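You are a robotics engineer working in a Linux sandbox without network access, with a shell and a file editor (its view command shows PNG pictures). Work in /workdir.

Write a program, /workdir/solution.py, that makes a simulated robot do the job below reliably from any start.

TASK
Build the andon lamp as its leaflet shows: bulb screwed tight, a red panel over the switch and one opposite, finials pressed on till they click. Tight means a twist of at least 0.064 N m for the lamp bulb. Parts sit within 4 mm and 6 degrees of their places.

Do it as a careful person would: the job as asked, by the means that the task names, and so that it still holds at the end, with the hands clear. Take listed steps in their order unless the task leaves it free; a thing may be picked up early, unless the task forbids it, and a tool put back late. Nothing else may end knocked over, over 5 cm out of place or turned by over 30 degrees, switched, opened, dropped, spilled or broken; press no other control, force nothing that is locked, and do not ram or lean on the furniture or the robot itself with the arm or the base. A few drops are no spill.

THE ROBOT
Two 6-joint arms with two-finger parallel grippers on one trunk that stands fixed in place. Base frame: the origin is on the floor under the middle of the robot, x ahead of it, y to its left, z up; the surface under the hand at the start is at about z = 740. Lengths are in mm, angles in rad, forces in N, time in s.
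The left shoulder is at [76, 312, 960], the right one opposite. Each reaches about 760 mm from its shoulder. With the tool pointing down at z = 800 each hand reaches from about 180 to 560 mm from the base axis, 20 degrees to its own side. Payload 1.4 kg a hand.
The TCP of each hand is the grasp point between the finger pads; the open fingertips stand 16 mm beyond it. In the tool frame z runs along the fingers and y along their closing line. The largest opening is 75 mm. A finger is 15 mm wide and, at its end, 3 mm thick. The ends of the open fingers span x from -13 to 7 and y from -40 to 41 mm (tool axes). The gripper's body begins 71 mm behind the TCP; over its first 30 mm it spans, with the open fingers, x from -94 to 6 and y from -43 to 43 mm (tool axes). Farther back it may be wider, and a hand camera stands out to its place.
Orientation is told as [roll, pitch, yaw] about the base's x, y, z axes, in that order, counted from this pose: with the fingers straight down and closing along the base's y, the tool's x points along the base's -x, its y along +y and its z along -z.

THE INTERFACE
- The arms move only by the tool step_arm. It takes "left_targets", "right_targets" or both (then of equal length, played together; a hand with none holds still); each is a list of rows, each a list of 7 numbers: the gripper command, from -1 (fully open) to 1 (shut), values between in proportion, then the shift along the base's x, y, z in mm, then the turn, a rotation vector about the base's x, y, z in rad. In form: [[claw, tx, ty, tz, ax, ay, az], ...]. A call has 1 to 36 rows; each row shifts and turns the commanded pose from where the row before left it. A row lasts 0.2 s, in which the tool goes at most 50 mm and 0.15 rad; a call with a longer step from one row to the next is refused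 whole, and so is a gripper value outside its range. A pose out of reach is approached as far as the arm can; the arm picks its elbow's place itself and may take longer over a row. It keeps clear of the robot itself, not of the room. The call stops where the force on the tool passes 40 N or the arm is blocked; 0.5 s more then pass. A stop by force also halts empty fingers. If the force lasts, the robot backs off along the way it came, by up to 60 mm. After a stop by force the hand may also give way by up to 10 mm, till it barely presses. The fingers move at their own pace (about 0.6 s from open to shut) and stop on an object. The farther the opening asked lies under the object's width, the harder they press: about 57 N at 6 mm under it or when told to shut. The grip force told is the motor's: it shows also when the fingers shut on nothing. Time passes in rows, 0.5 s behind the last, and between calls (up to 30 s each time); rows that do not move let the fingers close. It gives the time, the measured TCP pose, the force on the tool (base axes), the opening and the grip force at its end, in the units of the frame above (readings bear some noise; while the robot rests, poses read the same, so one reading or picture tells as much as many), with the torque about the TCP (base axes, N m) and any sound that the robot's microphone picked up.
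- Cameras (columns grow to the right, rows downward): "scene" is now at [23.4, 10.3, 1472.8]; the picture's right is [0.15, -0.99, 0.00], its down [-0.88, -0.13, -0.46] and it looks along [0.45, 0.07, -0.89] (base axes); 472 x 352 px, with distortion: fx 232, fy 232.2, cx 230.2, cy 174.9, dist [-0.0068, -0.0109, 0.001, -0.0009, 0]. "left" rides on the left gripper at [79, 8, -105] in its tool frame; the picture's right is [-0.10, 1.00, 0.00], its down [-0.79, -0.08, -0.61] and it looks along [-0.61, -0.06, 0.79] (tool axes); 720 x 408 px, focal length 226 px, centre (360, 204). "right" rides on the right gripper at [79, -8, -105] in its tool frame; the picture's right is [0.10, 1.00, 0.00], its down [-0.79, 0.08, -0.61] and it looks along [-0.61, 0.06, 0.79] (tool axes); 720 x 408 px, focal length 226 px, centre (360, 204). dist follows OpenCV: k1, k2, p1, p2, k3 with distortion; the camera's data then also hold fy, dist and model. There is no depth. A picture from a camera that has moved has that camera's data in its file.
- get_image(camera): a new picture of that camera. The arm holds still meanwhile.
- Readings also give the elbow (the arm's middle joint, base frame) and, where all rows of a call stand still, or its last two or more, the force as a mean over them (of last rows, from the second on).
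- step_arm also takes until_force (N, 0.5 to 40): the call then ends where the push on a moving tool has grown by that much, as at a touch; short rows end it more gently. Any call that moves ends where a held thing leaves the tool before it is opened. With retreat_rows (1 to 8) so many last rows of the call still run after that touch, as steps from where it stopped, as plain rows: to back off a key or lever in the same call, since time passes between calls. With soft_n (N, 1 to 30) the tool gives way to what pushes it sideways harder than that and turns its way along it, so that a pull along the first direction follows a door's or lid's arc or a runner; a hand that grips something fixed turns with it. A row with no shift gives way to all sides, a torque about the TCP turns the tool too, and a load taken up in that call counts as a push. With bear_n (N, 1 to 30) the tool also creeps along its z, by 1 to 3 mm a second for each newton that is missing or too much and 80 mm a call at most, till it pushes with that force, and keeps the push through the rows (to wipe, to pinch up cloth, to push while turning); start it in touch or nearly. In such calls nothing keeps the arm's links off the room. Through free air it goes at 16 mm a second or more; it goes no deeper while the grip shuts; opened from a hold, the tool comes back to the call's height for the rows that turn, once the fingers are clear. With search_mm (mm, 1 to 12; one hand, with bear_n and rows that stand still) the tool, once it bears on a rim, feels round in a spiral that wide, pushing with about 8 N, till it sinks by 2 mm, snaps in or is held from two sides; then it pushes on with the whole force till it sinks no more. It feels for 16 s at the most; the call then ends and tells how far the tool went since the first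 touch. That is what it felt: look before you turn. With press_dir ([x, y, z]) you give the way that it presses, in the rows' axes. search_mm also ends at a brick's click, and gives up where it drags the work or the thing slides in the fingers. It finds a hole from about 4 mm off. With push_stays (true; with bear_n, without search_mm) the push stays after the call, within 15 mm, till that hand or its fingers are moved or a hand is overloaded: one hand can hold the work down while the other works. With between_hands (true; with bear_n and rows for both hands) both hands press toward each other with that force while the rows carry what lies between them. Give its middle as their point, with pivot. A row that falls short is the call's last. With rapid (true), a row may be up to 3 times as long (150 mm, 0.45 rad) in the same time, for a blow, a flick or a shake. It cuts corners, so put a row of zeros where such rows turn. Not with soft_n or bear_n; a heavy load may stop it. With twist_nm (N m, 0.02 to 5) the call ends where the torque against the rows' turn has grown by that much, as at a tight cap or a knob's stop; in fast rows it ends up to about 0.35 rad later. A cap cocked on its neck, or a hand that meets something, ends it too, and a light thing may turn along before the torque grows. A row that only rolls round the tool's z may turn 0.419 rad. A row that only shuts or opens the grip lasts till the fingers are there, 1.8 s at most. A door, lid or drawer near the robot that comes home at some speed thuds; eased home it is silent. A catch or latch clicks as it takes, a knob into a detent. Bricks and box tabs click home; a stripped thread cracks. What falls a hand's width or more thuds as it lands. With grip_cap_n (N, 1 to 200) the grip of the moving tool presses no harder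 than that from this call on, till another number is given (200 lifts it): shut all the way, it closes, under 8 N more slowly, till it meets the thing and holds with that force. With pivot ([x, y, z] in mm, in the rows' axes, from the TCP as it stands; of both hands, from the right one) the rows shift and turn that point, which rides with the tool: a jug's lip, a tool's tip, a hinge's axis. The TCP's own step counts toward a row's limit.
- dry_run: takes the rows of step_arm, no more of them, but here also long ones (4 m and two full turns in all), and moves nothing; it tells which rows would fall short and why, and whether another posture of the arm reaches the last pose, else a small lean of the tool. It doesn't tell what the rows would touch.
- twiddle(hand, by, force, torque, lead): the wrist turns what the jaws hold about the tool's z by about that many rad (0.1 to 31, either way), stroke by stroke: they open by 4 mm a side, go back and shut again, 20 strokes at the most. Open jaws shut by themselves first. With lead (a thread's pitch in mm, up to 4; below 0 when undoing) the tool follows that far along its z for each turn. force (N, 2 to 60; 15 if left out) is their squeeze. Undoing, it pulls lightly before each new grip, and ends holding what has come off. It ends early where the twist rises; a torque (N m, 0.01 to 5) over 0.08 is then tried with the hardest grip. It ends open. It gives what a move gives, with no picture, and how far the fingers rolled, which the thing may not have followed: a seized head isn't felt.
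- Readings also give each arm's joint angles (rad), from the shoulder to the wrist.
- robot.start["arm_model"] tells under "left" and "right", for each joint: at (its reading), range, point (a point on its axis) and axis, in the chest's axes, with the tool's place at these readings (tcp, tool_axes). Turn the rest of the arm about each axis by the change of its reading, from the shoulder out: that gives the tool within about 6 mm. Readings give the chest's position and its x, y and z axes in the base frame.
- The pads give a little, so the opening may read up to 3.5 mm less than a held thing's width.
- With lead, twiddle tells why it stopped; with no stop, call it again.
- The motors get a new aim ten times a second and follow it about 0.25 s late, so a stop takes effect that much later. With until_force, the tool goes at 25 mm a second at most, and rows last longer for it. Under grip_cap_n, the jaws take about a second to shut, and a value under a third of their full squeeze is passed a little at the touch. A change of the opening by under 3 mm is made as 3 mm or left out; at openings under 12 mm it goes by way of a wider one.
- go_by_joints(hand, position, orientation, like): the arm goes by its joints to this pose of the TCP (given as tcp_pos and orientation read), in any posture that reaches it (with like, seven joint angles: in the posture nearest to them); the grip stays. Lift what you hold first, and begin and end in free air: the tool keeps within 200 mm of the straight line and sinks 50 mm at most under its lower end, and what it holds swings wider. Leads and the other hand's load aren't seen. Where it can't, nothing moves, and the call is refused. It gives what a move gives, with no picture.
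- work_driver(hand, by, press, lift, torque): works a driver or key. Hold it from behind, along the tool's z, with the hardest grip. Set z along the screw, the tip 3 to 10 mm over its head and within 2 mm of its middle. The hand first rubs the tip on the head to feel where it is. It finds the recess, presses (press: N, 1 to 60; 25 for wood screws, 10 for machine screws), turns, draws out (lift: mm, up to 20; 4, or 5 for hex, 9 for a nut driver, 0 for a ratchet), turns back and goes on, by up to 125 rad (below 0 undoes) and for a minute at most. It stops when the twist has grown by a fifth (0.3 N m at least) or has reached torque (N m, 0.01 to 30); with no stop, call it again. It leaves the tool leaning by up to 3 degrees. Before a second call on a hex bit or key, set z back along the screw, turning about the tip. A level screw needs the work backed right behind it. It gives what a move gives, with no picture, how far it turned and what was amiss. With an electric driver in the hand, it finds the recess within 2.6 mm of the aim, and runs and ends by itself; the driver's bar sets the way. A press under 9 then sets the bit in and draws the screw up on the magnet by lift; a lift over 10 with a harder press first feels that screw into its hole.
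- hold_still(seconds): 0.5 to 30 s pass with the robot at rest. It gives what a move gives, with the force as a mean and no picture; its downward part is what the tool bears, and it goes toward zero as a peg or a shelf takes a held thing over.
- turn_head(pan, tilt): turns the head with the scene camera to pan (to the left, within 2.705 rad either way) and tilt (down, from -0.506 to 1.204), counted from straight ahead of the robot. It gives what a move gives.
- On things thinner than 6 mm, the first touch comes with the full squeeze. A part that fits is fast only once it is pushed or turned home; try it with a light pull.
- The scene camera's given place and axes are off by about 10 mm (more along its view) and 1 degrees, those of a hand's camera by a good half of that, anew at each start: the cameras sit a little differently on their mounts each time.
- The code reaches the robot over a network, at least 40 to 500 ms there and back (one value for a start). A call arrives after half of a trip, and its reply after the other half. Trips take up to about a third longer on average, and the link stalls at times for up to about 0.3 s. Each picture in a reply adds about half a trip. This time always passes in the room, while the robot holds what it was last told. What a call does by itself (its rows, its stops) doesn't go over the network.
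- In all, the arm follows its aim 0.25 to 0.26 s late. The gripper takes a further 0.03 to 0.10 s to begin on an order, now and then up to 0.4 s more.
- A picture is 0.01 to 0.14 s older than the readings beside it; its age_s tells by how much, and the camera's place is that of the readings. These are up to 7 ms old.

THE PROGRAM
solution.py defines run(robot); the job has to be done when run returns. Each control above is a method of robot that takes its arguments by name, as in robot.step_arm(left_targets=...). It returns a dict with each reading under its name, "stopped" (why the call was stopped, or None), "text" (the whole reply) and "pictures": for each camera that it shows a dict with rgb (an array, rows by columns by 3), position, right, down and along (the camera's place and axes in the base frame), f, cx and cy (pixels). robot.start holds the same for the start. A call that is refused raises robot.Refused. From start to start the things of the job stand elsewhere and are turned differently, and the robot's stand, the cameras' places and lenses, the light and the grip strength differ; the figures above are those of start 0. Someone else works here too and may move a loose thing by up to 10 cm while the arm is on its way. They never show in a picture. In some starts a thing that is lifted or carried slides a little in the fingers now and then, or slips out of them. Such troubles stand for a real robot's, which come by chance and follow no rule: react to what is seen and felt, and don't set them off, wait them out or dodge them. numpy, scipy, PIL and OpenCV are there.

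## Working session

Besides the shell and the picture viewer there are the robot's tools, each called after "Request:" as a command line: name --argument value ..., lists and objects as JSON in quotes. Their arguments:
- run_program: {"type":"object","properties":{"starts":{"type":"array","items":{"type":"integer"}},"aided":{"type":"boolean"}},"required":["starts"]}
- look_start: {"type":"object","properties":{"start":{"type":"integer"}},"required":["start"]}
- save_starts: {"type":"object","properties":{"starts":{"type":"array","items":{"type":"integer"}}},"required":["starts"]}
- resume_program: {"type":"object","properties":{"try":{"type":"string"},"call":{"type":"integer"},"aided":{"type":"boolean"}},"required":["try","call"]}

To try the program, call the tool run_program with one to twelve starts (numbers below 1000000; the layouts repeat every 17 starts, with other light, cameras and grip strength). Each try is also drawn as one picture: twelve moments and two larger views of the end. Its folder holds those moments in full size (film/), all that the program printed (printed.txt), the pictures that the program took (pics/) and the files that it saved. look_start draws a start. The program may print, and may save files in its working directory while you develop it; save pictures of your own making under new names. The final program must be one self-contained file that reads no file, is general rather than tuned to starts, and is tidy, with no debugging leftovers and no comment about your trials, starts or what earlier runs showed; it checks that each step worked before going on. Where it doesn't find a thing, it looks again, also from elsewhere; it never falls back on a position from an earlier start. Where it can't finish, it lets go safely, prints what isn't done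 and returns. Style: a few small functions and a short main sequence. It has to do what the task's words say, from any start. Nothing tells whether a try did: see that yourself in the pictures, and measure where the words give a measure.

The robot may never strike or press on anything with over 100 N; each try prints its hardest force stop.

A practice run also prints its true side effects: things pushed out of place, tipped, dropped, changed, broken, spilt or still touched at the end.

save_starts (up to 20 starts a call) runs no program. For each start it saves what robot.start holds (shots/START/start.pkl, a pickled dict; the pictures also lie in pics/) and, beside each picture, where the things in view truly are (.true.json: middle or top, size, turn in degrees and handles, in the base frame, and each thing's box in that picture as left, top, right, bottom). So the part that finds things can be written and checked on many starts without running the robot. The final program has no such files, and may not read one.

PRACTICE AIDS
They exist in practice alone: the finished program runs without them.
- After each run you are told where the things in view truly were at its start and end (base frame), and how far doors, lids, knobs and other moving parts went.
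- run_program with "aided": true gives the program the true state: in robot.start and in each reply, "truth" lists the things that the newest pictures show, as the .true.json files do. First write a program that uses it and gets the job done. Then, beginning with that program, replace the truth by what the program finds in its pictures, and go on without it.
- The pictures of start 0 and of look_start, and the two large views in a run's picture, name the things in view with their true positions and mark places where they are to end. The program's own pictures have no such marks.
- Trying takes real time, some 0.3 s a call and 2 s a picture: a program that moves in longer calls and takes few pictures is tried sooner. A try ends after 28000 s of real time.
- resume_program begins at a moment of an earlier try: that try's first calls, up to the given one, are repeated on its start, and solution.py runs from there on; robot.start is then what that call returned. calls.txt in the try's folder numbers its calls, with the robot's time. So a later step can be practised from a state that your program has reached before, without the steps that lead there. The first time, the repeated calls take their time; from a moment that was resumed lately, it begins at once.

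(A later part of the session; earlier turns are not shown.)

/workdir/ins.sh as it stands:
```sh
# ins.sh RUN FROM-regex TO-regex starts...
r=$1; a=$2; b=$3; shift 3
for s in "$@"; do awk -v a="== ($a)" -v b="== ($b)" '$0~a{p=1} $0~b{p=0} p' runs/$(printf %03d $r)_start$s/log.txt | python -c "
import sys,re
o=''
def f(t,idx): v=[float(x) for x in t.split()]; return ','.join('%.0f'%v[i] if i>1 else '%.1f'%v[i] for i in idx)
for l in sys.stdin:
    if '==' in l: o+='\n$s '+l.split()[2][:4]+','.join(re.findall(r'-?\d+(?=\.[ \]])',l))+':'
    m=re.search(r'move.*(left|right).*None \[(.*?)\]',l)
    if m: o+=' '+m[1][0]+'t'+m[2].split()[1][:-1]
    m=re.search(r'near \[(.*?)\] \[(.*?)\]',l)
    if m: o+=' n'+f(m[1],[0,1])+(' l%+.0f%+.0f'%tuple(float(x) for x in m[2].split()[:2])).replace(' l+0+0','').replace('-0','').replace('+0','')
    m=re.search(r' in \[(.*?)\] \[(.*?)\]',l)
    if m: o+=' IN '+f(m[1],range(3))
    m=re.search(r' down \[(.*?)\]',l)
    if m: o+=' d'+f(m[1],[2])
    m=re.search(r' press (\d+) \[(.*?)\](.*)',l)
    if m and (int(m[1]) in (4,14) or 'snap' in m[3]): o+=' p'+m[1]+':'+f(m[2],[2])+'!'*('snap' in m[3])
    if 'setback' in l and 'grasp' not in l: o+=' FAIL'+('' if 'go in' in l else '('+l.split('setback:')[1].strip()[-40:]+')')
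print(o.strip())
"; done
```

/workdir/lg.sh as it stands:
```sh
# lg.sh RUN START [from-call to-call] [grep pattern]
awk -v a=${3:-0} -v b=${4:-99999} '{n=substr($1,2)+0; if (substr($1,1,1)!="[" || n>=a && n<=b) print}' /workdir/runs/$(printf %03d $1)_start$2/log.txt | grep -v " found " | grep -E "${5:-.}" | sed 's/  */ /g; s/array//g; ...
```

Request:
run_program --starts '[80,81,82,83,84,85,86,90,91,93,94,96]' --aided true

```text
start 80: the program ran to its end; ended at 3376 s after 929 calls; force stops 0; side effects: none; picture: runs/025_start80/film.png
truly, at the start (base frame, mm): battery pack middle [322.0, -86.0, 759.0], turned 9.0 degrees; bulb holder middle [291.0, -261.0, 766.0], turned 99.0 degrees; lamp post middle [565.0, -170.0, 839.0], turned -90.0 degrees; red lamp panel middle [333.0, 170.0, 813.0], turned -90.0 degrees; plain rail middle [440.0, 275.0, 756.0], turned 0.0 degrees; lamp post middle [565.0, -230.0, 839.0], turned -90.0 degrees; cream lamp panel middle [403.0, 170.0, 813.0], turned -90.0 degrees; plain rail middle [381.0, 322.0, 756.0], turned 5.0 degrees; lamp post middle [565.0, -290.0, 839.0], turned -90.0 degrees; red lamp panel middle [473.0, 170.0, 813.0], turned -90.0 degrees; lipped rail middle [344.0, 392.0, 762.0], turned -177.0 degrees; lamp post middle [565.0, -350.0, 839.0], turned -90.0 degrees; cream lamp panel middle [543.0, 170.0, 813.0], turned -90.0 degrees; lipped rail middle [368.0, 488.0, 754.0], turned 30.0 degrees; lamp bulb middle [423.0, -408.0, 767.0], turned -18.0 degrees; brass finial middle [362.0, 77.0, 760.0], turned 95.0 degrees
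truly, at the end (base frame, mm): lamp post middle [507.0, 58.0, 855.0], turned -85.0 degrees; red lamp panel middle [511.0, 3.0, 849.0], turned -85.0 degrees; plain rail middle [452.0, 53.0, 917.0], turned 5.0 degrees; lamp post middle [516.0, -52.0, 855.0], turned -85.0 degrees; cream lamp panel middle [452.0, 53.0, 849.0], turned 5.0 degrees; plain rail middle [462.0, -56.0, 917.0], turned 5.0 degrees; lamp post middle [397.0, 49.0, 855.0], turned -85.0 degrees; red lamp panel middle [402.0, -7.0, 849.0], turned -85.0 degrees; lipped rail middle [511.0, 2.0, 923.0], turned 95.0 degrees; lamp post middle [406.0, -61.0, 855.0], turned -85.0 degrees; cream lamp panel middle [461.0, -57.0, 849.0], turned 5.0 degrees; lipped rail middle [402.0, -6.0, 923.0], turned -85.0 degrees; brass finial middle [507.0, 58.0, 944.0], turned 30.0 degrees; brass finial middle [629.0, 27.0, 749.0], turned 80.0 degrees; brass finial middle [397.0, 49.0, 944.0], turned -128.0 degrees; brass finial middle [516.0, -52.0, 944.0], turned -19.0 degrees
filled 18 of 19

start 81: the program ran to its end; ended at 2809 s after 757 calls; force stops 0; side effects: none; picture: runs/025_start81/film.png
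truly, at the start (base frame, mm): battery pack middle [270.0, -195.0, 759.0], turned 171.0 degrees; bulb holder middle [448.0, -220.0, 766.0], turned 100.0 degrees; lamp post middle [515.0, -120.0, 839.0], turned -90.0 degrees; red lamp panel middle [283.0, 220.0, 813.0], turned -90.0 degrees; plain rail middle [390.0, 325.0, 756.0], turned 0.0 degrees; lamp post middle [515.0, -180.0, 839.0], turned -90.0 degrees; cream lamp panel middle [353.0, 220.0, 813.0], turned -90.0 degrees; plain rail middle [316.0, 401.0, 756.0], turned -177.0 degrees; lamp post middle [515.0, -240.0, 839.0], turned -90.0 degrees; red lamp panel middle [423.0, 220.0, 813.0], turned -90.0 degrees; lipped rail middle [383.0, 533.0, 751.0], turned 31.0 degrees; lamp post middle [515.0, -300.0, 839.0], turned -90.0 degrees; cream lamp panel middle [493.0, 220.0, 813.0], turned -90.0 degrees; lipped rail middle [390.0, 460.0, 762.0], turned 0.0 degrees; lamp bulb middle [562.0, -239.0, 767.0], turned 86.0 degrees; brass finial middle [345.0, -220.0, 760.0], turned -104.0 degrees
truly, at the end (base frame, mm): bulb holder middle [441.0, 50.0, 796.0], turned 91.0 degrees; lamp post middle [496.0, 105.0, 855.0], turned -90.0 degrees; red lamp panel middle [496.0, 50.0, 849.0], turned -90.0 degrees; plain rail middle [390.0, 325.0, 756.0], turned 0.0 degrees; lamp post middle [496.0, -5.0, 855.0], turned -90.0 degrees; cream lamp panel middle [355.0, 220.0, 813.0], turned -90.0 degrees; plain rail middle [316.0, 401.0, 756.0], turned -177.0 degrees; lamp post middle [386.0, -5.0, 855.0], turned 0.0 degrees; red lamp panel middle [563.0, 63.0, 762.0], turned -179.0 degrees; lipped rail middle [383.0, 533.0, 751.0], turned 31.0 degrees; lamp post middle [386.0, 105.0, 855.0], turned 1.0 degrees;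 cream lamp panel middle [495.0, 220.0, 813.0], turned -90.0 degrees; lipped rail middle [390.0, 460.0, 762.0], turned 0.0 degrees; lamp bulb middle [441.0, 50.0, 822.0], turned -159.0 degrees; brass finial middle [551.0, -138.0, 760.0], turned -135.0 degrees; brass finial middle [345.0, -220.0, 760.0], turned -104.0 degrees
filled 8 of 19

start 82: the program ran to its end; ended at 2107 s after 643 calls; force stops 0; side effects: none; picture: runs/025_start82/film.png
truly, at the start (base frame, mm): battery pack middle [558.0, 72.0, 759.0], turned -126.0 degrees; bulb holder middle [421.0, -220.0, 766.0], turned 151.0 degrees; lamp post middle [515.0, -170.0, 839.0], turned -90.0 degrees; red lamp panel middle [283.0, 170.0, 813.0], turned -90.0 degrees; plain rail middle [455.0, 293.0, 756.0], turned 150.0 degrees; lamp post middle [515.0, -230.0, 839.0], turned -90.0 degrees; cream lamp panel middle [353.0, 170.0, 813.0], turned -90.0 degrees; plain rail middle [427.0, 513.0, 745.0], turned -154.0 degrees; lamp post middle [515.0, -290.0, 839.0], turned -90.0 degrees; red lamp panel middle [423.0, 170.0, 813.0], turned -90.0 degrees; lipped rail middle [279.0, 367.0, 762.0], turned 90.0 degrees; lamp post middle [515.0, -350.0, 839.0], turned -90.0 degrees; cream lamp panel middle [493.0, 170.0, 813.0], turned -90.0 degrees; lipped rail middle [408.0, 390.0, 762.0], turned 13.0 degrees; lamp bulb middle [528.0, -402.0, 767.0], turned 24.0 degrees; brass finial middle [239.0, 20.0, 760.0], turned 93.0 degrees
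truly, at the end (base frame, mm): lamp post middle [496.0, 55.0, 855.0], turned -90.0 degrees; red lamp panel middle [496.0, 0.0, 849.0], turned -90.0 degrees; plain rail middle [441.0, 55.0, 917.0], turned 180.0 degrees; lamp post middle [495.0, -55.0, 855.0], turned -90.0 degrees; plain rail middle [441.0, -55.0, 918.0], turned -180.0 degrees; lamp post middle [386.0, 55.0, 855.0], turned -90.0 degrees; red lamp panel middle [385.0, 0.0, 849.0], turned -90.0 degrees; lipped rail middle [386.0, 0.0, 923.0], turned -90.0 degrees; lamp post middle [385.0, -55.0, 855.0], turned -90.0 degrees; cream lamp panel middle [441.0, -55.0, 849.0], turned 0.0 degrees; lipped rail middle [496.0, 0.0, 923.0], turned -90.0 degrees; brass finial middle [496.0, 55.0, 945.0], turned 159.0 degrees; brass finial middle [386.0, 55.0, 944.0], turned -136.0 degrees; brass finial middle [386.0, -56.0, 944.0], turned -69.0 degrees; brass finial middle [495.0, -55.0, 944.0], turned -78.0 degrees
filled 19 of 19

start 83: the program ran to its end; ended at 1915 s after 608 calls; force stops 0; side effects: none; picture: runs/025_start83/film.png
truly, at the start (base frame, mm): battery pack middle [337.0, -113.0, 759.0], turned -64.0 degrees; bulb holder middle [242.0, -82.0, 766.0], turned -60.0 degrees; lamp post middle [515.0, -70.0, 839.0], turned -90.0 degrees; red lamp panel middle [283.0, 270.0, 813.0], turned -90.0 degrees; plain rail middle [390.0, 375.0, 756.0], turned 0.0 degrees; lamp post middle [515.0, -130.0, 839.0], turned -90.0 degrees; cream lamp panel middle [353.0, 270.0, 813.0], turned -90.0 degrees; plain rail middle [390.0, 420.0, 756.0], turned 0.0 degrees; lamp post middle [515.0, -190.0, 839.0], turned -90.0 degrees; red lamp panel middle [423.0, 270.0, 813.0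], turned -90.0 degrees; lipped rail middle [509.0, 482.0, 762.0], turned 89.0 degrees; lamp post middle [515.0, -250.0, 839.0], turned -90.0 degrees; cream lamp panel middle [493.0, 270.0, 813.0], turned -90.0 degrees; lipped rail middle [388.0, 608.0, 751.0], turned -66.0 degrees; lamp bulb middle [255.0, -203.0, 767.0], turned -61.0 degrees; brass finial middle [265.0, 106.0, 760.0], turned 139.0 degrees
truly, at the end (base frame, mm): bulb holder middle [440.0, 100.0, 796.0], turned -89.0 degrees; lamp post middle [496.0, 155.0, 855.0], turned -90.0 degrees; red lamp panel middle [385.0, 101.0, 849.0], turned -90.0 degrees; plain rail middle [440.0, 155.0, 917.0], turned 0.0 degrees; lamp post middle [386.0, 156.0, 855.0], turned 0.0 degrees; cream lamp panel middle [441.0, 156.0, 849.0], turned -1.0 degrees; plain rail middle [440.0, 46.0, 918.0], turned -1.0 degrees; lamp post middle [495.0, 45.0, 855.0], turned 180.0 degrees; red lamp panel middle [496.0, 101.0, 849.0], turned -90.0 degrees; lipped rail middle [385.0, 101.0, 923.0], turned -90.0 degrees; lamp post middle [385.0, 46.0, 855.0], turned 0.0 degrees; cream lamp panel middle [441.0, 46.0, 849.0], turned -1.0 degrees; lipped rail middle [495.0, 100.0, 923.0], turned 90.0 degrees; lamp bulb middle [440.0, 100.0, 822.0], turned -127.0 degrees; brass finial middle [496.0, 155.0, 944.0], turned 160.0 degrees; brass finial middle [495.0, 45.0, 944.0], turned -20.0 degrees
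filled 19 of 19

start 84: the program ran to its end; ended at 4501 s after 1180 calls; force stops 0; side effects: none; picture: runs/025_start84/film.png
truly, at the start (base frame, mm): battery pack middle [429.0, -64.0, 759.0], turned -109.0 degrees; bulb holder middle [296.0, 20.0, 766.0], turned 50.0 degrees; lamp post middle [565.0, -20.0, 839.0], turned -90.0 degrees; red lamp panel middle [333.0, 320.0, 813.0], turned -90.0 degrees; plain rail middle [440.0, 425.0, 756.0], turned 0.0 degrees; lamp post middle [565.0, -80.0, 839.0], turned -90.0 degrees; cream lamp panel middle [403.0, 320.0, 813.0], turned -90.0 degrees; plain rail middle [440.0, 470.0, 756.0], turned 0.0 degrees; lamp post middle [565.0, -140.0, 839.0], turned -90.0 degrees; red lamp panel middle [473.0, 320.0, 813.0], turned -90.0 degrees; lipped rail middle [503.0, 560.0, 762.0], turned -53.0 degrees; lamp post middle [565.0, -200.0, 839.0], turned -90.0 degrees; cream lamp panel middle [543.0, 320.0, 813.0], turned -90.0 degrees; lipped rail middle [404.0, 650.0, 751.0], turned -180.0 degrees; lamp bulb middle [320.0, -185.0, 767.0], turned 175.0 degrees; brass finial middle [642.0, 12.0, 749.0], turned 15.0 degrees
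truly, at the end (base frame, mm): bulb holder middle [445.0, 150.0, 796.0], turned 92.0 degrees; lamp post middle [392.0, 94.0, 855.0], turned -89.0 degrees; red lamp panel middle [501.0, 152.0, 849.0], turned -89.0 degrees; plain rail middle [440.0, 425.0, 756.0], turned 0.0 degrees; lamp post middle [499.0, 207.0, 855.0], turned -89.0 degrees; cream lamp panel middle [405.0, 320.0, 813.0], turned -90.0 degrees; plain rail middle [440.0, 470.0, 756.0], turned 0.0 degrees; lamp post middle [502.0, 97.0, 855.0], turned -89.0 degrees; red lamp panel middle [463.0, 152.0, 843.0], turned -89.0 degrees; lipped rail middle [503.0, 560.0, 762.0], turned -53.0 degrees; lamp post middle [389.0, 204.0, 855.0], turned 1.0 degrees; cream lamp panel middle [545.0, 320.0, 813.0], turned -90.0 degrees; lipped rail middle [404.0, 650.0, 751.0], turned -180.0 degrees; lamp bulb middle [445.0, 150.0, 822.0], turned 171.0 degrees; brass finial middle [464.0, 532.0, 760.0], turned 0.0 degrees; brass finial middle [315.0, -100.0, 760.0], turned -131.0 degrees
filled 8 of 19

start 85: the program ran to its end; ended at 1901 s after 599 calls; force stops 0; side effects: none; picture: runs/025_start85/film.png
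truly, at the start (base frame, mm): battery pack middle [257.0, -17.0, 759.0], turned 159.0 degrees; bulb holder middle [248.0, -198.0, 766.0], turned -104.0 degrees; lamp post middle [515.0, -120.0, 839.0], turned -90.0 degrees; red lamp panel middle [283.0, 220.0, 813.0], turned -90.0 degrees; plain rail middle [390.0, 325.0, 756.0], turned 0.0 degrees; lamp post middle [515.0, -180.0, 839.0], turned -90.0 degrees; cream lamp panel middle [353.0, 220.0, 813.0], turned -90.0 degrees; plain rail middle [390.0, 370.0, 756.0], turned 0.0 degrees; lamp post middle [515.0, -240.0, 839.0], turned -90.0 degrees; red lamp panel middle [423.0, 220.0, 813.0], turned -90.0 degrees; lipped rail middle [483.0, 474.0, 762.0], turned -82.0 degrees; lamp post middle [515.0, -300.0, 839.0], turned -90.0 degrees; cream lamp panel middle [493.0, 220.0, 813.0], turned -90.0 degrees; lipped rail middle [382.0, 495.0, 762.0], turned 36.0 degrees; lamp bulb middle [459.0, -310.0, 767.0], turned 30.0 degrees; brass finial middle [452.0, -57.0, 760.0], turned -174.0 degrees
truly, at the end (base frame, mm): bulb holder middle [440.0, 50.0, 796.0], turned 90.0 degrees; lamp post middle [495.0, 106.0, 855.0], turned -90.0 degrees; red lamp panel middle [385.0, 51.0, 849.0], turned -90.0 degrees; plain rail middle [440.0, -5.0, 917.0], turned 0.0 degrees; lamp post middle [495.0, -4.0, 855.0], turned -90.0 degrees; plain rail middle [441.0, 105.0, 917.0], turned 0.0 degrees; lamp post middle [385.0, 106.0, 855.0], turned 0.0 degrees; red lamp panel middle [495.0, 51.0, 849.0], turned -90.0 degrees; lipped rail middle [385.0, 50.0, 923.0], turned -90.0 degrees; lamp post middle [385.0, -4.0, 855.0], turned -90.0 degrees; cream lamp panel middle [440.0, -5.0, 849.0], turned 0.0 degrees; lipped rail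 middle [495.0, 51.0, 923.0], turned -90.0 degrees; lamp bulb middle [440.0, 50.0, 822.0], turned 139.0 degrees; brass finial middle [385.0, -4.0, 944.0], turned -158.0 degrees; brass finial middle [385.0, 106.0, 944.0], turned -70.0 degrees; brass finial middle [495.0, 106.0, 944.0], turned -30.0 degrees
filled 19 of 19

start 86: the program ran to its end; ended at 4419 s after 1166 calls; force stops 1, the hardest at 40 N; side effects: none; picture: runs/025_start86/film.png
truly, at the start (base frame, mm): battery pack middle [628.0, 41.0, 755.0], turned 91.0 degrees; bulb holder middle [306.0, -199.0, 766.0], turned -123.0 degrees; lamp post middle [565.0, -170.0, 839.0], turned -90.0 degrees; red lamp panel middle [333.0, 170.0, 813.0], turned -90.0 degrees; plain rail middle [389.0, 271.0, 756.0], turned -12.0 degrees; lamp post middle [565.0, -230.0, 839.0], turned -90.0 degrees; cream lamp panel middle [403.0, 170.0, 813.0], turned -90.0 degrees; plain rail middle [359.0, 419.0, 756.0], turned 172.0 degrees; lamp post middle [565.0, -290.0, 839.0], turned -90.0 degrees; red lamp panel middle [473.0, 170.0, 813.0], turned -90.0 degrees; lipped rail middle [563.0, 358.0, 762.0], turned -75.0 degrees; lamp post middle [565.0, -350.0, 839.0], turned -90.0 degrees; cream lamp panel middle [543.0, 170.0, 813.0], turned -90.0 degrees; lipped rail middle [427.0, 502.0, 751.0], turned -21.0 degrees; lamp bulb middle [326.0, -284.0, 767.0], turned 55.0 degrees; brass finial middle [448.0, 146.0, 760.0], turned 93.0 degrees
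truly, at the end (base frame, mm): bulb holder middle [453.0, 3.0, 796.0], turned 177.0 degrees; lamp post middle [512.0, 55.0, 855.0], turned -93.0 degrees; red lamp panel middle [471.0, -4.0, 842.0], turned -98.0 degrees; plain rail middle [389.0, 271.0, 756.0], turned -12.0 degrees; lamp post middle [506.0, -55.0, 855.0], turned -93.0 degrees; cream lamp panel middle [405.0, 170.0, 813.0], turned -90.0 degrees; plain rail middle [359.0, 419.0, 756.0], turned 172.0 degrees; lamp post middle [402.0, 61.0, 855.0], turned -4.0 degrees; red lamp panel middle [509.0, 1.0, 849.0], turned -93.0 degrees; lipped rail middle [563.0, 358.0, 762.0], turned -75.0 degrees; lamp post middle [396.0, -49.0, 855.0], turned -93.0 degrees; cream lamp panel middle [545.0, 170.0, 813.0], turned -90.0 degrees; lipped rail middle [427.0, 502.0, 751.0], turned -21.0 degrees; lamp bulb middle [453.0, 3.0, 822.0], turned -150.0 degrees; brass finial middle [448.0, 146.0, 760.0], turned 93.0 degrees; brass finial middle [555.0, -260.0, 760.0], turned 177.0 degrees
filled 8 of 19

start 90: the program ran to its end; ended at 2493 s after 762 calls; force stops 0; side effects: none; picture: runs/025_start90/film.png
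truly, at the start (base frame, mm): battery pack middle [317.0, -303.0, 759.0], turned -76.0 degrees; bulb holder middle [226.0, -164.0, 765.0], turned 127.0 degrees; lamp post middle [515.0, -220.0, 839.0], turned -90.0 degrees; red lamp panel middle [283.0, 120.0, 813.0], turned -90.0 degrees; plain rail middle [390.0, 225.0, 756.0], turned 0.0 degrees; lamp post middle [515.0, -280.0, 839.0], turned -90.0 degrees; cream lamp panel middle [353.0, 120.0, 813.0], turned -90.0 degrees; plain rail middle [449.0, 479.0, 745.0], turned -147.0 degrees; lamp post middle [515.0, -340.0, 839.0], turned -90.0 degrees; red lamp panel middle [423.0, 120.0, 813.0], turned -90.0 degrees; lipped rail middle [352.0, 323.0, 762.0], turned 67.0 degrees; lamp post middle [515.0, -400.0, 839.0], turned -90.0 degrees; cream lamp panel middle [493.0, 120.0, 813.0], turned -90.0 degrees; lipped rail middle [521.0, 296.0, 762.0], turned -69.0 degrees; lamp bulb middle [554.0, -369.0, 767.0], turned -60.0 degrees; brass finial middle [218.0, -61.0, 748.0], turned -128.0 degrees
truly, at the end (base frame, mm): red lamp panel middle [494.0, -50.0, 849.0], turned -90.0 degrees; plain rail middle [439.0, -105.0, 918.0], turned 0.0 degrees; lamp post middle [384.0, 5.0, 855.0], turned -90.0 degrees; plain rail middle [439.0, 4.0, 917.0], turned -180.0 degrees; lamp post middle [384.0, -105.0, 855.0], turned 0.0 degrees; red lamp panel middle [384.0, -50.0, 849.0], turned -90.0 degrees; lipped rail middle [384.0, -50.0, 923.0], turned -90.0 degrees; lamp post middle [495.0, -105.0, 855.0], turned 90.0 degrees; cream lamp panel middle [440.0, -106.0, 849.0], turned 0.0 degrees; lipped rail middle [494.0, -50.0, 923.0], turned -89.0 degrees; brass finial middle [384.0, -105.0, 944.0], turned -112.0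 degrees; brass finial middle [384.0, 5.0, 944.0], turned -128.0 degrees; brass finial middle [495.0, -105.0, 944.0], turned -5.0 degrees; brass finial middle [494.0, 5.0, 944.0], turned -81.0 degrees
filled 19 of 19

start 91: the program ran to its end; ended at 2332 s after 715 calls; force stops 0; side effects: none; picture: runs/025_start91/film.png
truly, at the start (base frame, mm): battery pack middle [242.0, -128.0, 759.0], turned 178.0 degrees; bulb holder middle [379.0, -188.0, 766.0], turned -59.0 degrees; lamp post middle [515.0, -120.0, 839.0], turned -90.0 degrees; red lamp panel middle [283.0, 220.0, 813.0], turned -90.0 degrees; plain rail middle [390.0, 325.0, 756.0], turned 0.0 degrees; lamp post middle [515.0, -180.0, 839.0], turned -90.0 degrees; cream lamp panel middle [353.0, 220.0, 813.0], turned -90.0 degrees; plain rail middle [351.0, 372.0, 756.0], turned 179.0 degrees; lamp post middle [515.0, -240.0, 839.0], turned -90.0 degrees; red lamp panel middle [423.0, 220.0, 813.0], turned -90.0 degrees; lipped rail middle [499.0, 469.0, 762.0], turned 40.0 degrees; lamp post middle [515.0, -300.0, 839.0], turned -90.0 degrees; cream lamp panel middle [493.0, 220.0, 813.0], turned -90.0 degrees; lipped rail middle [332.0, 528.0, 749.0], turned -179.0 degrees; lamp bulb middle [455.0, -323.0, 767.0], turned -14.0 degrees; brass finial middle [582.0, -16.0, 748.0], turned -71.0 degrees
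truly, at the end (base frame, mm): lamp post middle [495.0, 105.0, 855.0], turned -90.0 degrees; red lamp panel middle [385.0, 51.0, 849.0], turned -90.0 degrees; plain rail middle [440.0, 105.0, 917.0], turned 0.0 degrees; lamp post middle [495.0, -5.0, 855.0], turned -90.0 degrees; cream lamp panel middle [440.0, 106.0, 849.0], turned 0.0 degrees; plain rail middle [440.0, -5.0, 918.0], turned 180.0 degrees; lamp post middle [385.0, 105.0, 855.0], turned 0.0 degrees; red lamp panel middle [495.0, 51.0, 849.0], turned -90.0 degrees; lipped rail middle [495.0, 50.0, 923.0], turned -90.0 degrees; lamp post middle [385.0, -5.0, 855.0], turned -90.0 degrees; cream lamp panel middle [440.0, -5.0, 849.0], turned 0.0 degrees; lipped rail middle [385.0, 50.0, 923.0], turned 90.0 degrees; brass finial middle [385.0, 105.0, 944.0], turned -33.0 degrees; brass finial middle [495.0, 105.0, 944.0], turned 0.0 degrees; brass finial middle [385.0, -5.0, 944.0], turned 22.0 degrees; brass finial middle [495.0, -5.0, 944.0], turned 52.0 degrees
filled 19 of 19

start 93: the program ran to its end; ended at 2326 s after 685 calls; force stops 0; side effects: none; picture: runs/025_start93/film.png
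truly, at the start (base frame, mm): battery pack middle [310.0, 69.0, 759.0], turned 75.0 degrees; bulb holder middle [398.0, -4.0, 766.0], turned -159.0 degrees; lamp post middle [565.0, -20.0, 839.0], turned -90.0 degrees; red lamp panel middle [333.0, 320.0, 813.0], turned -90.0 degrees; plain rail middle [495.0, 425.0, 756.0], turned 175.0 degrees; lamp post middle [565.0, -80.0, 839.0], turned -90.0 degrees; cream lamp panel middle [403.0, 320.0, 813.0], turned -90.0 degrees; plain rail middle [407.0, 476.0, 756.0], turned -8.0 degrees; lamp post middle [565.0, -140.0, 839.0], turned -90.0 degrees; red lamp panel middle [473.0, 320.0, 813.0], turned -90.0 degrees; lipped rail middle [485.0, 622.0, 749.0], turned -176.0 degrees; lamp post middle [565.0, -200.0, 839.0], turned -90.0 degrees; cream lamp panel middle [543.0, 320.0, 813.0], turned -90.0 degrees; lipped rail middle [440.0, 560.0, 762.0], turned 0.0 degrees; lamp bulb middle [494.0, -230.0, 767.0], turned 62.0 degrees; brass finial middle [369.0, 197.0, 760.0], turned -85.0 degrees
truly, at the end (base frame, mm): bulb holder middle [463.0, 150.0, 796.0], turned 179.0 degrees; lamp post middle [518.0, 205.0, 855.0], turned -91.0 degrees; red lamp panel middle [518.0, 150.0, 849.0], turned -91.0 degrees; plain rail middle [462.0, 96.0, 918.0], turned 179.0 degrees; lamp post middle [516.0, 95.0, 855.0], turned -91.0 degrees; cream lamp panel middle [464.0, 206.0, 849.0], turned -1.0 degrees; plain rail middle [463.0, 206.0, 917.0], turned -1.0 degrees; lamp post middle [408.0, 207.0, 855.0], turned -1.0 degrees; red lamp panel middle [408.0, 152.0, 849.0], turned -91.0 degrees; lipped rail middle [408.0, 152.0, 923.0], turned -91.0 degrees; lamp post middle [407.0, 97.0, 855.0], turned -91.0 degrees; cream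 lamp panel middle [462.0, 96.0, 849.0], turned -1.0 degrees; lipped rail middle [518.0, 149.0, 923.0], turned -91.0 degrees; lamp bulb middle [463.0, 150.0, 822.0], turned 169.0 degrees; brass finial middle [516.0, 95.0, 944.0], turned 121.0 degrees; brass finial middle [518.0, 205.0, 944.0], turned -54.0 degrees
filled 19 of 19

start 94: the program ran to its end; ended at 2019 s after 619 calls; force stops 0; side effects: none; picture: runs/025_start94/film.png
truly, at the start (base frame, mm): battery pack middle [313.0, -56.0, 759.0], turned -167.0 degrees; bulb holder middle [391.0, -170.0, 766.0], turned -21.0 degrees; lamp post middle [565.0, -70.0, 839.0], turned -90.0 degrees; red lamp panel middle [333.0, 270.0, 813.0], turned -90.0 degrees; plain rail middle [440.0, 375.0, 756.0], turned 0.0 degrees; lamp post middle [565.0, -130.0, 839.0], turned -90.0 degrees; cream lamp panel middle [403.0, 270.0, 813.0], turned -90.0 degrees; plain rail middle [455.0, 620.0, 749.0], turned 152.0 degrees; lamp post middle [565.0, -190.0, 839.0], turned -90.0 degrees; red lamp panel middle [473.0, 270.0, 813.0], turned -90.0 degrees; lipped rail middle [440.0, 465.0, 762.0], turned 0.0 degrees; lamp post middle [565.0, -250.0, 839.0], turned -90.0 degrees; cream lamp panel middle [543.0, 270.0, 813.0], turned -90.0 degrees; lipped rail middle [440.0, 510.0, 762.0], turned 0.0 degrees; lamp bulb middle [484.0, -283.0, 767.0], turned 14.0 degrees; brass finial middle [428.0, -107.0, 760.0], turned -7.0 degrees
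truly, at the end (base frame, mm): lamp post middle [559.0, 164.0, 855.0], turned -93.0 degrees; red lamp panel middle [555.0, 109.0, 849.0], turned -94.0 degrees; plain rail middle [515.0, 388.0, 756.0], turned -6.0 degrees; lamp post middle [552.0, 54.0, 855.0], turned -93.0 degrees; cream lamp panel middle [504.0, 168.0, 849.0], turned -4.0 degrees; plain rail middle [455.0, 620.0, 749.0], turned 152.0 degrees; lamp post middle [448.0, 171.0, 855.0], turned -3.0 degrees; red lamp panel middle [445.0, 115.0, 849.0], turned -93.0 degrees; lipped rail middle [524.0, 477.0, 762.0], turned -6.0 degrees; lamp post middle [442.0, 61.0, 855.0], turned -93.0 degrees; cream lamp panel middle [607.0, 244.0, 813.0], turned -101.0 degrees; lipped rail middle [528.0, 522.0, 762.0], turned -6.0 degrees; lamp bulb middle [500.0, 112.0, 822.0], turned -127.0 degrees; brass finial middle [350.0, -118.0, 760.0], turned -109.0 degrees; brass finial middle [455.0, -91.0, 760.0], turned -13.0 degrees; brass finial middle [451.0, 0.0, 760.0], turned -76.0 degrees
filled 10 of 19

start 96: the program ran to its end; ended at 2174 s after 692 calls; force stops 0; side effects: none; picture: runs/025_start96/film.png
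truly, at the start (base frame, mm): battery pack middle [271.0, -151.0, 759.0], turned 92.0 degrees; bulb holder middle [405.0, -161.0, 766.0], turned -37.0 degrees; lamp post middle [515.0, -120.0, 839.0], turned -90.0 degrees; red lamp panel middle [283.0, 220.0, 813.0], turned -90.0 degrees; plain rail middle [390.0, 325.0, 756.0], turned 0.0 degrees; lamp post middle [515.0, -180.0, 839.0], turned -90.0 degrees; cream lamp panel middle [353.0, 220.0, 813.0], turned -90.0 degrees; plain rail middle [460.0, 563.0, 745.0], turned -18.0 degrees; lamp post middle [515.0, -240.0, 839.0], turned -90.0 degrees; red lamp panel middle [423.0, 220.0, 813.0], turned -90.0 degrees; lipped rail middle [360.0, 380.0, 762.0], turned 174.0 degrees; lamp post middle [515.0, -300.0, 839.0], turned -90.0 degrees; cream lamp panel middle [493.0, 220.0, 813.0], turned -90.0 degrees; lipped rail middle [390.0, 460.0, 762.0], turned 0.0 degrees; lamp bulb middle [459.0, -338.0, 767.0], turned 66.0 degrees; brass finial middle [263.0, 38.0, 760.0], turned -116.0 degrees
truly, at the end (base frame, mm): bulb holder middle [440.0, 51.0, 796.0], turned -90.0 degrees; lamp post middle [495.0, 106.0, 855.0], turned -90.0 degrees; red lamp panel middle [385.0, 51.0, 849.0], turned -90.0 degrees; plain rail middle [440.0, -4.0, 918.0], turned 0.0 degrees; lamp post middle [495.0, -4.0, 855.0], turned -90.0 degrees; plain rail middle [440.0, 106.0, 917.0], turned 0.0 degrees; lamp post middle [385.0, 106.0, 855.0], turned 0.0 degrees; red lamp panel middle [495.0, 52.0, 849.0], turned -90.0 degrees; lipped rail middle [495.0, 51.0, 923.0], turned 90.0 degrees; lamp post middle [385.0, -4.0, 855.0], turned -90.0 degrees; cream lamp panel middle [440.0, -4.0, 849.0], turned 0.0 degrees; lipped rail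 middle [385.0, 51.0, 923.0], turned -90.0 degrees; lamp bulb middle [440.0, 51.0, 822.0], turned 169.0 degrees; brass finial middle [495.0, 106.0, 944.0], turned 31.0 degrees; brass finial middle [385.0, 106.0, 944.0], turned -128.0 degrees; brass finial middle [386.0, -4.0, 944.0], turned -156.0 degrees
filled 19 of 19
```

```bash
cd /workdir; ./ins.sh 25 'post .-55. -55' 'cream panel . +0. -55' 80 81 82 83 84 85 86 90 91 93 94 96 | cut -c1-330 | grep -v "^$" | grep -v "post-55"
```

```text
80 red55,0: lt50 n-0.4,1.2 l+1 IN -0.9,1.3,-12 d50 d30 d13 d-1
80 red-55,0: lt30 n-1.0,-0.9 l+1 IN -1.1,2.7,-19 d40 d23 d5 d-0
80 crea0,55: lt30 n-0.0,1.5 l+1 IN 0.6,0.9,-17 d48 d30 d11 d-0
81 red55,0: lt50 n0.0,-0.5 l+1 IN 3.0,-1.9,-1 FAIL lt50 n1.8,0.3 l+1 IN 2.3,-2.8,-3 FAIL lt50 n-0.3,1.3 l-1 IN -0.7,-6.2,-5 FAIL lt50 n-1.8,-0.9 l+1 IN -2.1,-0.5,-5 FAIL lt50 n-0.7,-1.2 l-1 IN -1.2,-2.6,-7 FAIL lt50 n-1.4,0.1 l-1 IN -1.5,-0.8,-7 FAIL lt50 n-1.1,-0.1 l+1 IN -2.6,2.5,-7 FAIL lt50 n-1.3,1.2 l+1 IN -2.8,-1.0,-8 FAIL
81 red-55,0: FAIL(no hand finds a way to do it) FAIL(no hand finds a way to do it) FAIL(no hand finds a way to do it) FAIL(no hand finds a way to do it) FAIL(no hand finds a way to do it) FAIL(no hand finds a way to do it) FAIL(no hand finds a way to do it) FAIL(no hand finds a way to do it) FAIL(no hand finds a way to do it) FA
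81 end:
82 red55,0: rt55 n-1.2,-1.8 l+1 IN -0.8,-1.0,-24 d40 d21 d5 d-0
82 red-55,0: lt35 n0.4,-0.4 l+1 IN -1.4,2.8,-16 d43 d28 d15 d1 d-0
82 crea0,55: lt30 n0.6,-0.1 l-1 IN -2.2,1.0,-17 d44 d30 d16 d4 d-0
83 red55,0: lt45 n-1.1,1.0 l+1 IN -0.7,1.6,-19 d44 d29 d12 d0
83 red-55,0: lt30 n-0.9,0.5 l+1 IN 0.1,1.9,-16 d44 d31 d17 d4 d-0
83 crea0,55: lt20 n0.3,0.8 l-1 IN -2.7,-0.5,-14 d46 d34 d17 d-0
84 red55,0: lt30 n4.5,-0.6 l-1 IN -8.8,-2.0,-2 FAIL lt30 n5.3,-0.4 l-1 IN -7.0,-3.3,-3 FAIL lt30 n-0.9,-0.6 l+1 IN 2.7,-2.7,-3 FAIL lt30 n1.4,-1.5 l-1 IN -5.5,0.8,-3 FAIL lt30 n2.7,-0.4 l-1 IN -7.1,-1.0,-4 FAIL lt30 n-0.2,0.6 l+1 IN -1.6,-1.2,-3 FAIL lt30 n-0.6,1.3 l+1 IN -1.3,-0.6,-4 FAIL lt30 n3.9,-2.4 l-1 IN -10.9,5.5,-19 d42
84 red-55,0: FAIL(no red panel is in sight) FAIL(no red panel is in sight) FAIL(no red panel is in sight) FAIL(no red panel is in sight) FAIL(no red panel is in sight) FAIL(no red panel is in sight) FAIL(no red panel is in sight) FAIL(no red panel is in sight) FAIL(no red panel is in sight) FAIL(no red panel is in sight) FAIL(no
84 end:
85 red55,0: lt50 n-0.7,0.5 l-1 IN -1.0,0.2,-18 d45 d33 d22 d5 d-1
85 red-55,0: lt30 n0.2,0.4 l+1 IN -0.9,2.4,-14 d47 d34 d24 d7 d-1
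85 crea0,55: lt25 n1.0,-0.3 l+1 IN -1.5,0.3,-19 d41 d26 d9 d-1
86 red55,0: rt50 n-2.4,-1.6 l-1 IN 5.0,1.7,0 FAIL rt50 FAIL(out of the right arm's reach) rt50 n2.5,2.0 l+1 IN -14.6,-9.9,-26 d40 d22 d15 d10 d8 FAIL(the red panel does not sit in its seat) lt45 n-0.5,1.4 l-1 IN 3.3,-7.0,-2 FAIL lt45 n-0.4,0.6 l-1 IN 1.6,-6.1,-2 FAIL lt45 n0.3,-1.3 l+1 IN -0.3,1.3,-22 d44 d26 d21 d21 d19
86 red-55,0: FAIL(no red panel is in sight) FAIL(no red panel is in sight) FAIL(no red panel is in sight) FAIL(no red panel is in sight) FAIL(no red panel is in sight) FAIL(no red panel is in sight) FAIL(no red panel is in sight) FAIL(no red panel is in sight) FAIL(no red panel is in sight) FAIL(no red panel is in sight) FAIL(no
86 end:
90 red55,0: rt50 n-0.9,0.0 l-1 IN -0.6,-2.4,-22 d44 d30 d14 d-0
90 red-55,0: lt35 n-1.3,1.9 l-1 IN -1.0,0.9,-19 d46 d32 d18 d6 d-0
90 crea0,55: lt35 n-0.4,0.6 l-1 IN -1.6,1.2,-15 d46 d35 d15 d-1
91 red55,0: lt50 n1.0,-1.8 l+1 IN -2.1,1.8,-21 d41 d26 d10 d-1
91 red-55,0: lt30 n-1.5,0.4 l+1 IN 2.8,-1.6,-1 FAIL lt30 n-1.0,-0.3 l+1 IN -1.1,2.3,-15 d46 d30 d15 d1 d0
91 crea0,55: lt25 n1.1,-0.8 l-1 IN -2.5,2.3,-17 d44 d28 d13 d-0
93 red55,0: rt75 n-0.5,0.6 l-1 IN -1.7,-3.7,-19 d47 d33 d20
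93 red-55,0: lt25 n-0.5,-1.0 l-1 IN -0.5,-0.2,-16 d45 d31 d18 d3 d-0
93 crea0,55: lt20 n-0.7,0.7 l-1 IN -1.6,0.2,-16 d45 d31 d19 d6 d0
94 red55,0: rt70 n-1.4,-0.1 l-1 IN 5.3,1.0,-1 FAIL rt70 n-0.9,0.7 l-1 IN 1.6,0.1,-1 FAIL rt70 n-0.8,-0.3 l+1 IN -0.6,-1.1,-23 d50 d34 d18 d2 d-0
94 red-55,0: lt40 n-0.2,-0.7 l+1 IN -0.8,2.3,-15 d46 d33 d20 d8 d-0
94 crea0,55: lt30 FAIL(the cream panel is not where it was) lt30 n0.1,0.1 l+1 IN -0.5,2.0,-18 d46 d33 d20 d6 d0
96 red55,0: lt45 n-0.0,0.5 l+1 IN -1.2,1.4,-21 d45 d34 d24 d17 FAIL(the red panel does not sit in its seat) lt50 n0.3,-0.1 l+1 IN -1.9,2.4,-20 d43 d30 d15 d4 d-2
96 red-55,0: lt25 n-0.5,-0.7 l-1 IN -1.9,1.7,-20 d44 d30 d16 d1 d-0
96 crea0,55: lt20 n1.1,1.0 l-1 IN -2.6,0.6,-17 d44 d28 d14 d-0
```

```bash
cd /workdir && W=190 ./lg.sh 25 81 | awk '/== post .-55 -55/{p=1} p' | grep -E "move|over|grasp|shut|near| in |down|check|seen|setback" | head -40; echo; W=190 ./lg.sh 25 81 | awk '/== post .-55 -55/{p=1} p' | grep -E " in |down|check|== " | sed -n 8,22p
```

```text
[338] move post right 3.4 [-120.5 -332.2 9.4] to [-55.5 -54.6 103.7] None [30 60] 18.0
[340] seen 0.58 0.59 763 [-0.4 -0.5 0 0.7 -4 -1.7]
[342] at grasp [0.5 0.2 0.1 -3 0.4 -7.2] [-1.2 0.8 0.3] (([-0.1, 0.7, -0.4]), -143.0, 90)
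[343] shut 18.2 18.5 54.2 [0.6 0.2 0.1 -3 0.4 -7.2] [-1 1.3 0.2]
[346] grasp 0.53 0.46 528 [0.2 0.2 0 6.9 2.3 -4.6] [2.1 0 -0.8 9.6 -49.2 0.1]
[346] over 0.56 (np.float64(0.51), 2433) [1.5 1.1 5.5 12.2 0.9 4.1] lamp [-0.2 -0.2 -2.3] seat [0 0] [] (([0.8, 0.1, -0.8]), 0.0, 1)
[348] near [-1.1 -0.1 -1.1 0.2 3.1 0.2] [1 1 0]
[350] in [-0.9 0.7 -10.6 -12.1 -6.8 4.5] [0.1 2.6 -1.7] [17 -8 -6]
[351] down [0.4 0.4 0.6 -2.1 5 2.2] 0.5 [-2.3 0.1 0.7] [0 4 0] 
[352] down [0.4 0.6 0.4 6 9.2 0.9] 0.5 [-1.9 -1.2 1.9] [-12 3 -4] 
[356] check 0.62 0.81 464 [-0.8 -0 -0 0.1 1 -5] 0.83 421 [-0.6 -1 0.3 -4.2 0.6 -27.2] (([-0.8, -0.5, 0.3]), 0.0, 0)
[356] move red panel left 5.1 [-17 170 62] to [55.8 1.4 97.8] None [50 50] 4.0
[359] seen 0.71 0.74 327 [0.1 0.5 -0 -0.1 -20 1.7]
[361] at grasp [-0.1 0.6 0.7 -1.2 -0.2 4.5] [-1.7 -0.5 0] (([-0.1, -0.5, 0]), -90.0, 1)
[362] shut 3.4 4.0 54.0 [0.2 0.7 0.8 -1 -2.6 3.6] [-0.9 -0.6 0.4]
[365] grasp 0.74 0.82 452 [0.4 0.1 0.1 2.8 -3.8 3.9] [2.5 0.4 -2.5 4.9 -3.6 5.2]
[365] over 0.62 (np.float64(0.64), 413) [10.9 -0.1 3.6 -1 1.7 2.2] lamp [0.3 1.5 0.6] seat [-0.3 0.1] [0.0, 0.59] (([-0 , -0.8, 0.3]), -90.0, 0)
[367] grasp 0.73 0.82 453 [0.4 0.1 0.1 3.8 -6.8 3.7] [2.3 0.3 -2.3 5.9 -8.8 4.2]
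[367] over 0.62 (np.float64(0.62), 290) [2.4 0.5 -6.7 9.1 8.9 -2.1] lamp [0.3 1.6 0.7] seat [-0.3 0.1] [0.0, 0.47] (([0.3, -1.2, 1]), -90.0, 1)
[369] near [0 -0.5 -0.6 0.6 -2.6 -1.9] [-0 1 0]
[370] in [3 -1.9 -1.4 -16.8 -32.1 -2.1] [6 -0.7 7.3] [38 6 -3]
[372] setback: the red panel does not go in
[372] move red panel left 6.0 [51.4 0.1 30.9] to [55 1.7 97.8] None [180 50] 3.0
[374] grasp 0.7 0.82 449 [-0 0 -0.3 2.7 0.8 4] [2.6 0.3 -3.7 5 21.1 5]
[374] over 0.61 (np.float64(0.62), 379) [13.3 0.9 -2.8 -5 6.5 -1.4] lamp [0.3 2.4 3.3] seat [-0.4 0.1] [0.0, 0.58] (([0.3, 0.2, -0.1]), -90.0, 2)
[376] grasp 0.69 0.81 444 [-0 0 -0.2 3.6 0.3 2.7] [2.6 0.3 -3.6 4.9 22.4 4.9]
[376] over 0.59 (np.float64(0.54), 251) [-0.3 -0.9 -8.5 7.1 11.6 3.5] lamp [0.7 2.2 -0.5] seat [-0.3 -0.2] [0.0, 0.42] (([0.3, 0.1, 0.2]), -90.0, 2)
[378] grasp 0.67 0.82 441 [0.1 0 -0.2 3.6 -0.7 3] [2.7 0.3 -3.6 4.7 24.2 5.5]
[378] over 0.63 (np.float64(0.61), 311) [0.2 -1.2 3.1 -2 -0.1 -3.1] lamp [0.7 2.2 -1] seat [-0.2 -0.4] [0.0, 0.52] (([0.7, 0 , 0.8]), -90.0, 2)
[380] near [1.8 0.3 -3.3 0.6 3.7 2.7] [0 1 0]
[381] in [2.3 -2.8 -2.9 -17.9 -31 -5.1] [0.8 -0.4 4.1] [23 2 2]
[383] setback: the red panel does not go in
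[383] move red panel left 9.0 [51.1 0 30.7] to [55.4 1.8 97.8] None [180 50] 3.0
[385] grasp 0.65 0.83 468 [0.3 -0 -0.1 2.7 -1.1 1.8] [2.2 0.3 -4.7 4.6 40.3 3.5]
[385] over 0.59 (np.float64(0.61), 404) [15.4 -0 1.2 -4.7 -10.5 -2.6] lamp [0.3 2.5 5.1] seat [-0.6 -0.2] [0.0, 0.54] (([0.7, 2.4, 0.9]), -90.0, 4)
[387] grasp 0.64 0.81 450 [0.1 -0.1 -0.2 4.1 -0.6 0.1] [2.3 0.2 -4.6 5.2 42.8 3.2]
[387] over 0.64 (np.float64(0.67), 310) [1.8 0.2 0.5 -0.1 -8.8 0.4] lamp [0.4 2.5 4.8] seat [-0.5 -0.3] [0.0, 0.59] (([0.9, 2.7, 1.2]), -90.0, 3)
[389] near [-0.3 1.3 13.7 -6.9 -26.2 2.4] [0 -1 0]
[390] in [-0.7 -6.2 -5.4 -26.2 -6.6 -5.6] [3.1 -1.4 7.2] [35 16 6]
[392] setback: the red panel does not go in

[381] in [2.3 -2.8 -2.9 -17.9 -31 -5.1] [0.8 -0.4 4.1] [23 2 2]
[390] in [-0.7 -6.2 -5.4 -26.2 -6.6 -5.6] [3.1 -1.4 7.2] [35 16 6]
[399] in [-2.1 -0.5 -5.1 -12.6 -5.6 3.4] [0.1 0.2 4.2] [23 13 7]
[408] in [-1.2 -2.6 -6.9 -16 -8.1 -2.8] [3.9 -1.4 5] [24 7 3]
[417] in [-1.5 -0.8 -6.7 -2.9 -13.1 3.4] [4.5 -0.4 4.3] [23 10 3]
[428] in [-2.6 2.5 -6.8 -3.6 -3.2 -4.5] [-1.5 1.1 1.7] [12 12 6]
[437] in [-2.8 -1 -7.5 -5.7 -5.5 -2.2] [-6.1 1.6 -0.7] [0 -2 0]
[446] in [2.2 1.6 -8 -6 -13.9 2.8] [-3.9 0 0.5] [12 -3 -1]
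[447] down [5.8 -27.1 84.3 -103.3 -83.6 -49] 0.5 [-1.9 -3.1 5.6] [29 -4 -5] 
[448] down [5.2 -22.8 76.9 -80.8 -75.8 -45.3] 2.5 [-1.2 -1.8 6.8] [31 -1 -4] 
[449] down [6.6 -24.1 72.5 -75.7 -76.6 -43.6] 4.5 [-0.9 -4.5 6.4] [29 -13 -3] 
[458] in [5.1 -5.9 10.2 -36.3 -61.6 -1.4] [2.2 -0.4 10.2] [70 6 9]
[467] in [1.5 2.5 -22.5 17 1.6 1.1] [0 0.3 1.2] [20 -4 -1]
[468] down [6.9 1.9 47.6 -7.4 -7.9 9.9] 0.5 [1.9 -0.5 -1.2] [-11 6 -16] 
[469] down [7.3 -1.3 30.2 3.1 -22 -4.8] 0.5 [0.7 0.2 0.4] [-2 -3 -6] 
```

```bash
cd /workdir && W=190 ./lg.sh 25 84 | awk '/== post .-55 -55/{p=1} p' | grep -E "move|over|at grasp|shut|near| in |down|check|seen|==" | head -42
```

```text
[341] == post [-55 -55] call 341 t=1180 cpu=334
[341] move post right 3.4 [-102.9 -292.9 9.5] to [-99.9 -56.9 103.7] None [30 60] 18.0
[343] seen 0.68 0.75 552 [0.1 -0.2 0.1 -3.3 -3.4 -0.5]
[345] at grasp [-0.2 -0.1 1.1 3 0.1 -0.7] [-1 -0.7 0.3] (([-0.2, 1.1, -0.6]), 23.0, 90)
[346] shut 18.2 18.5 54.2 [0 -0.3 1.2 1.6 -1.6 -0.2] [0.2 -0.7 -0.7]
[349] over 0.61 (np.float64(0.6), 2463) [0.3 0.3 2.5 7.2 -8.1 4.4] lamp [-45.5 -0.4 25.4] seat [0 0] [] (([0.4, 1.1, 0.2]), -89.0, 0)
[351] near [-0.5 -0.7 0.8 -1.9 -0.7 -0.3] [1 -1 -0]
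[353] in [-1.1 0 -10.6 4.2 17.8 6.3] [1.5 0.2 1.1] [2 -1 2]
[354] down [-0.7 0.6 0.2 -0.8 2.5 4] 0.5 [-0.2 -1.3 0] [1 2 1] 
[358] check 0.69 0.89 512 [-0 -0.1 -0.1 0.2 0.3 0.1] 0.88 517 [-0.6 -0.2 -0 -1.1 19.2 -13.9] (([0.2, 0.6, 0.3]), -88.0, 0)
[358] == red panel [55 0] call 358 t=1227 cpu=341
[358] move red panel left 5.5 [-17 170 62] to [9.1 1.7 97.8] None [30 30] 4.0
[361] seen 0.61 0.67 240 [-0.5 -0.1 0 0 -18.1 -0.3]
[363] at grasp [-0.1 0 0.9 -1.7 0.5 2.2] [0.8 0 -0.4] (([0.5, 0.1, -0]), -90.0, 1)
[364] shut 3.4 4.0 54.5 [0.1 0.2 0.9 -2 -1.2 1.2] [3.2 0.7 -0.1]
[367] over 0.52 (np.float64(0.52), 878) [14 0.5 -1.1 -7.9 -1.8 5.4] lamp [-45.6 0.1 30.3] seat [0.1 -0.2] [0.0, 0.56] (([0.5, 0 , -0.4]), -88.0, 0)
[369] over 0.51 (np.float64(0.5), 900) [0.1 0.3 2.1 -2 -0.5 6.2] lamp [-45.5 0.1 30.3] seat [0.1 -0.2] [0.0, 0.38] (([-0.4, -0.2, -0.2]), -88.0, 0)
[371] near [4.5 -0.6 4.1 -3.4 -22.6 1.1] [0 -1 -0]
[372] in [-8.8 -2 -1.6 -13.8 13.6 5.1] [1.9 -0.3 7.5] [54 17 7]
[374] move red panel left 6.2 [-54.3 0 38.9] to [9.5 1.5 97.8] None [180 30] 3.0
[376] over 0.55 (np.float64(0.53), 823) [21.7 -2.4 6.5 -9.6 -41.1 -7.8] lamp [-45.9 0.1 31.9] seat [-0 -0.3] [0.0, 0.65] (([0.6, 2.1, 0.2]), -88.0, 3)
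[378] over 0.52 (np.float64(0.52), 864) [0.6 -0.2 1.6 -3 -5.8 10.4] lamp [-45.7 0.2 32.2] seat [0.2 -0.4] [0.0, 0.64] (([0.2, 2.3, 0.3]), -88.0, 2)
[380] near [5.3 -0.4 3.1 -2.7 -23.1 -1.5] [0 -1 -0]
[381] in [-7 -3.3 -3.4 -17.4 6.6 -2.2] [0.1 0.3 5.5] [49 9 3]
[383] move red panel left 9.1 [-54.2 0 38.9] to [9.4 1.6 97.8] None [180 30] 3.0
[385] over 0.52 (np.float64(0.5), 815) [21 -1.3 4.5 -0.1 -30 -5.2] lamp [-46 0.2 30.8] seat [-0 -0.2] [0.0, 0.6] (([0.1, 3 , 1.2]), -88.0, 4)
[387] over 0.51 (np.float64(0.49), 948) [-1.3 1.5 -1.5 -4.9 7.6 8.5] lamp [-46 0.1 32.3] seat [-0 -0.4] [0.0, 0.51] (([-0.3, 4 , 1.2]), -88.0, 3)
[389] near [-0.9 -0.6 -0.9 -1.9 -0.2 -1.7] [-0 1 0]
[390] in [2.7 -2.7 -3.1 -17.5 -26.4 -5.8] [-1.8 -0.2 3] [28 2 4]
[392] move red panel left 12.2 [-54.1 0 39] to [9 1.5 97.8] None [180 30] 3.0
[394] over 0.53 (np.float64(0.52), 826) [13.3 0.5 0.9 -4.3 -1.5 -0.6] lamp [-45.5 0.3 33.2] seat [-0.1 -0.3] [0.0, 0.57] (([-0 , 3.8, 1.6]), -88.0, 3)
[396] over 0.49 (np.float64(0.48), 841) [1.4 0.3 -0.8 1.6 -2.9 2.4] lamp [-45.4 0.3 34.1] seat [-0 -0.5] [0.0, 0.44] (([-0.1, 3.6, 0.9]), -88.0, 3)
[398] near [1.4 -1.5 -1.3 -6 -6.1 -6.1] [0 -1 -0]
[399] in [-5.5 0.8 -3.4 -0.2 -3.1 -5.9] [3.6 -0.2 6.9] [42 9 5]
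[401] move red panel left 15.2 [-54.1 0 39] to [9.5 1.8 97.8] None [180 30] 3.0
[403] over 0.52 (np.float64(0.51), 803) [17.3 -4.1 -2.9 -13.6 -7.8 2.2] lamp [-46 0.6 34.3] seat [-0.2 -0.6] [0.0, 0.61] (([0.6, 3.9, 1.8]), -88.0, 4)
[405] over 0.52 (np.float64(0.5), 874) [1.5 0 3.2 0.8 -4.7 0.3] lamp [-45.8 0.6 34.5] seat [-0.1 -0.6] [0.0, 0.36] (([0.3, 4.1, 0.9]), -88.0, 3)
[407] near [2.7 -0.4 -1.5 -3.1 -7.8 -0.2] [0 -1 -0]
[408] in [-7.1 -1 -3.7 -3.2 4.8 -11.3] [1.1 -0.6 5.3] [40 9 1]
[410] move red panel left 18.2 [-54.1 0 39] to [9.1 1.9 97.8] None [180 30] 3.0
[412] over 0.51 (np.float64(0.49), 825) [19.9 -2.8 -0.2 -7.1 -18.8 3.8] lamp [-45.8 0.5 34] seat [-0.2 -0.6] [0.0, 0.44] (([-0 , 3.4, 1.5]), -88.0, 4)
[414] over 0.54 (np.float64(0.52), 866) [0.1 0.6 0.5 -5.2 -2 2.4] lamp [-45.7 0.6 33.6] seat [-0.2 -0.6] [0.0, 0.52] (([-0 , 3.8, 1.2]), -88.0, 4)
```

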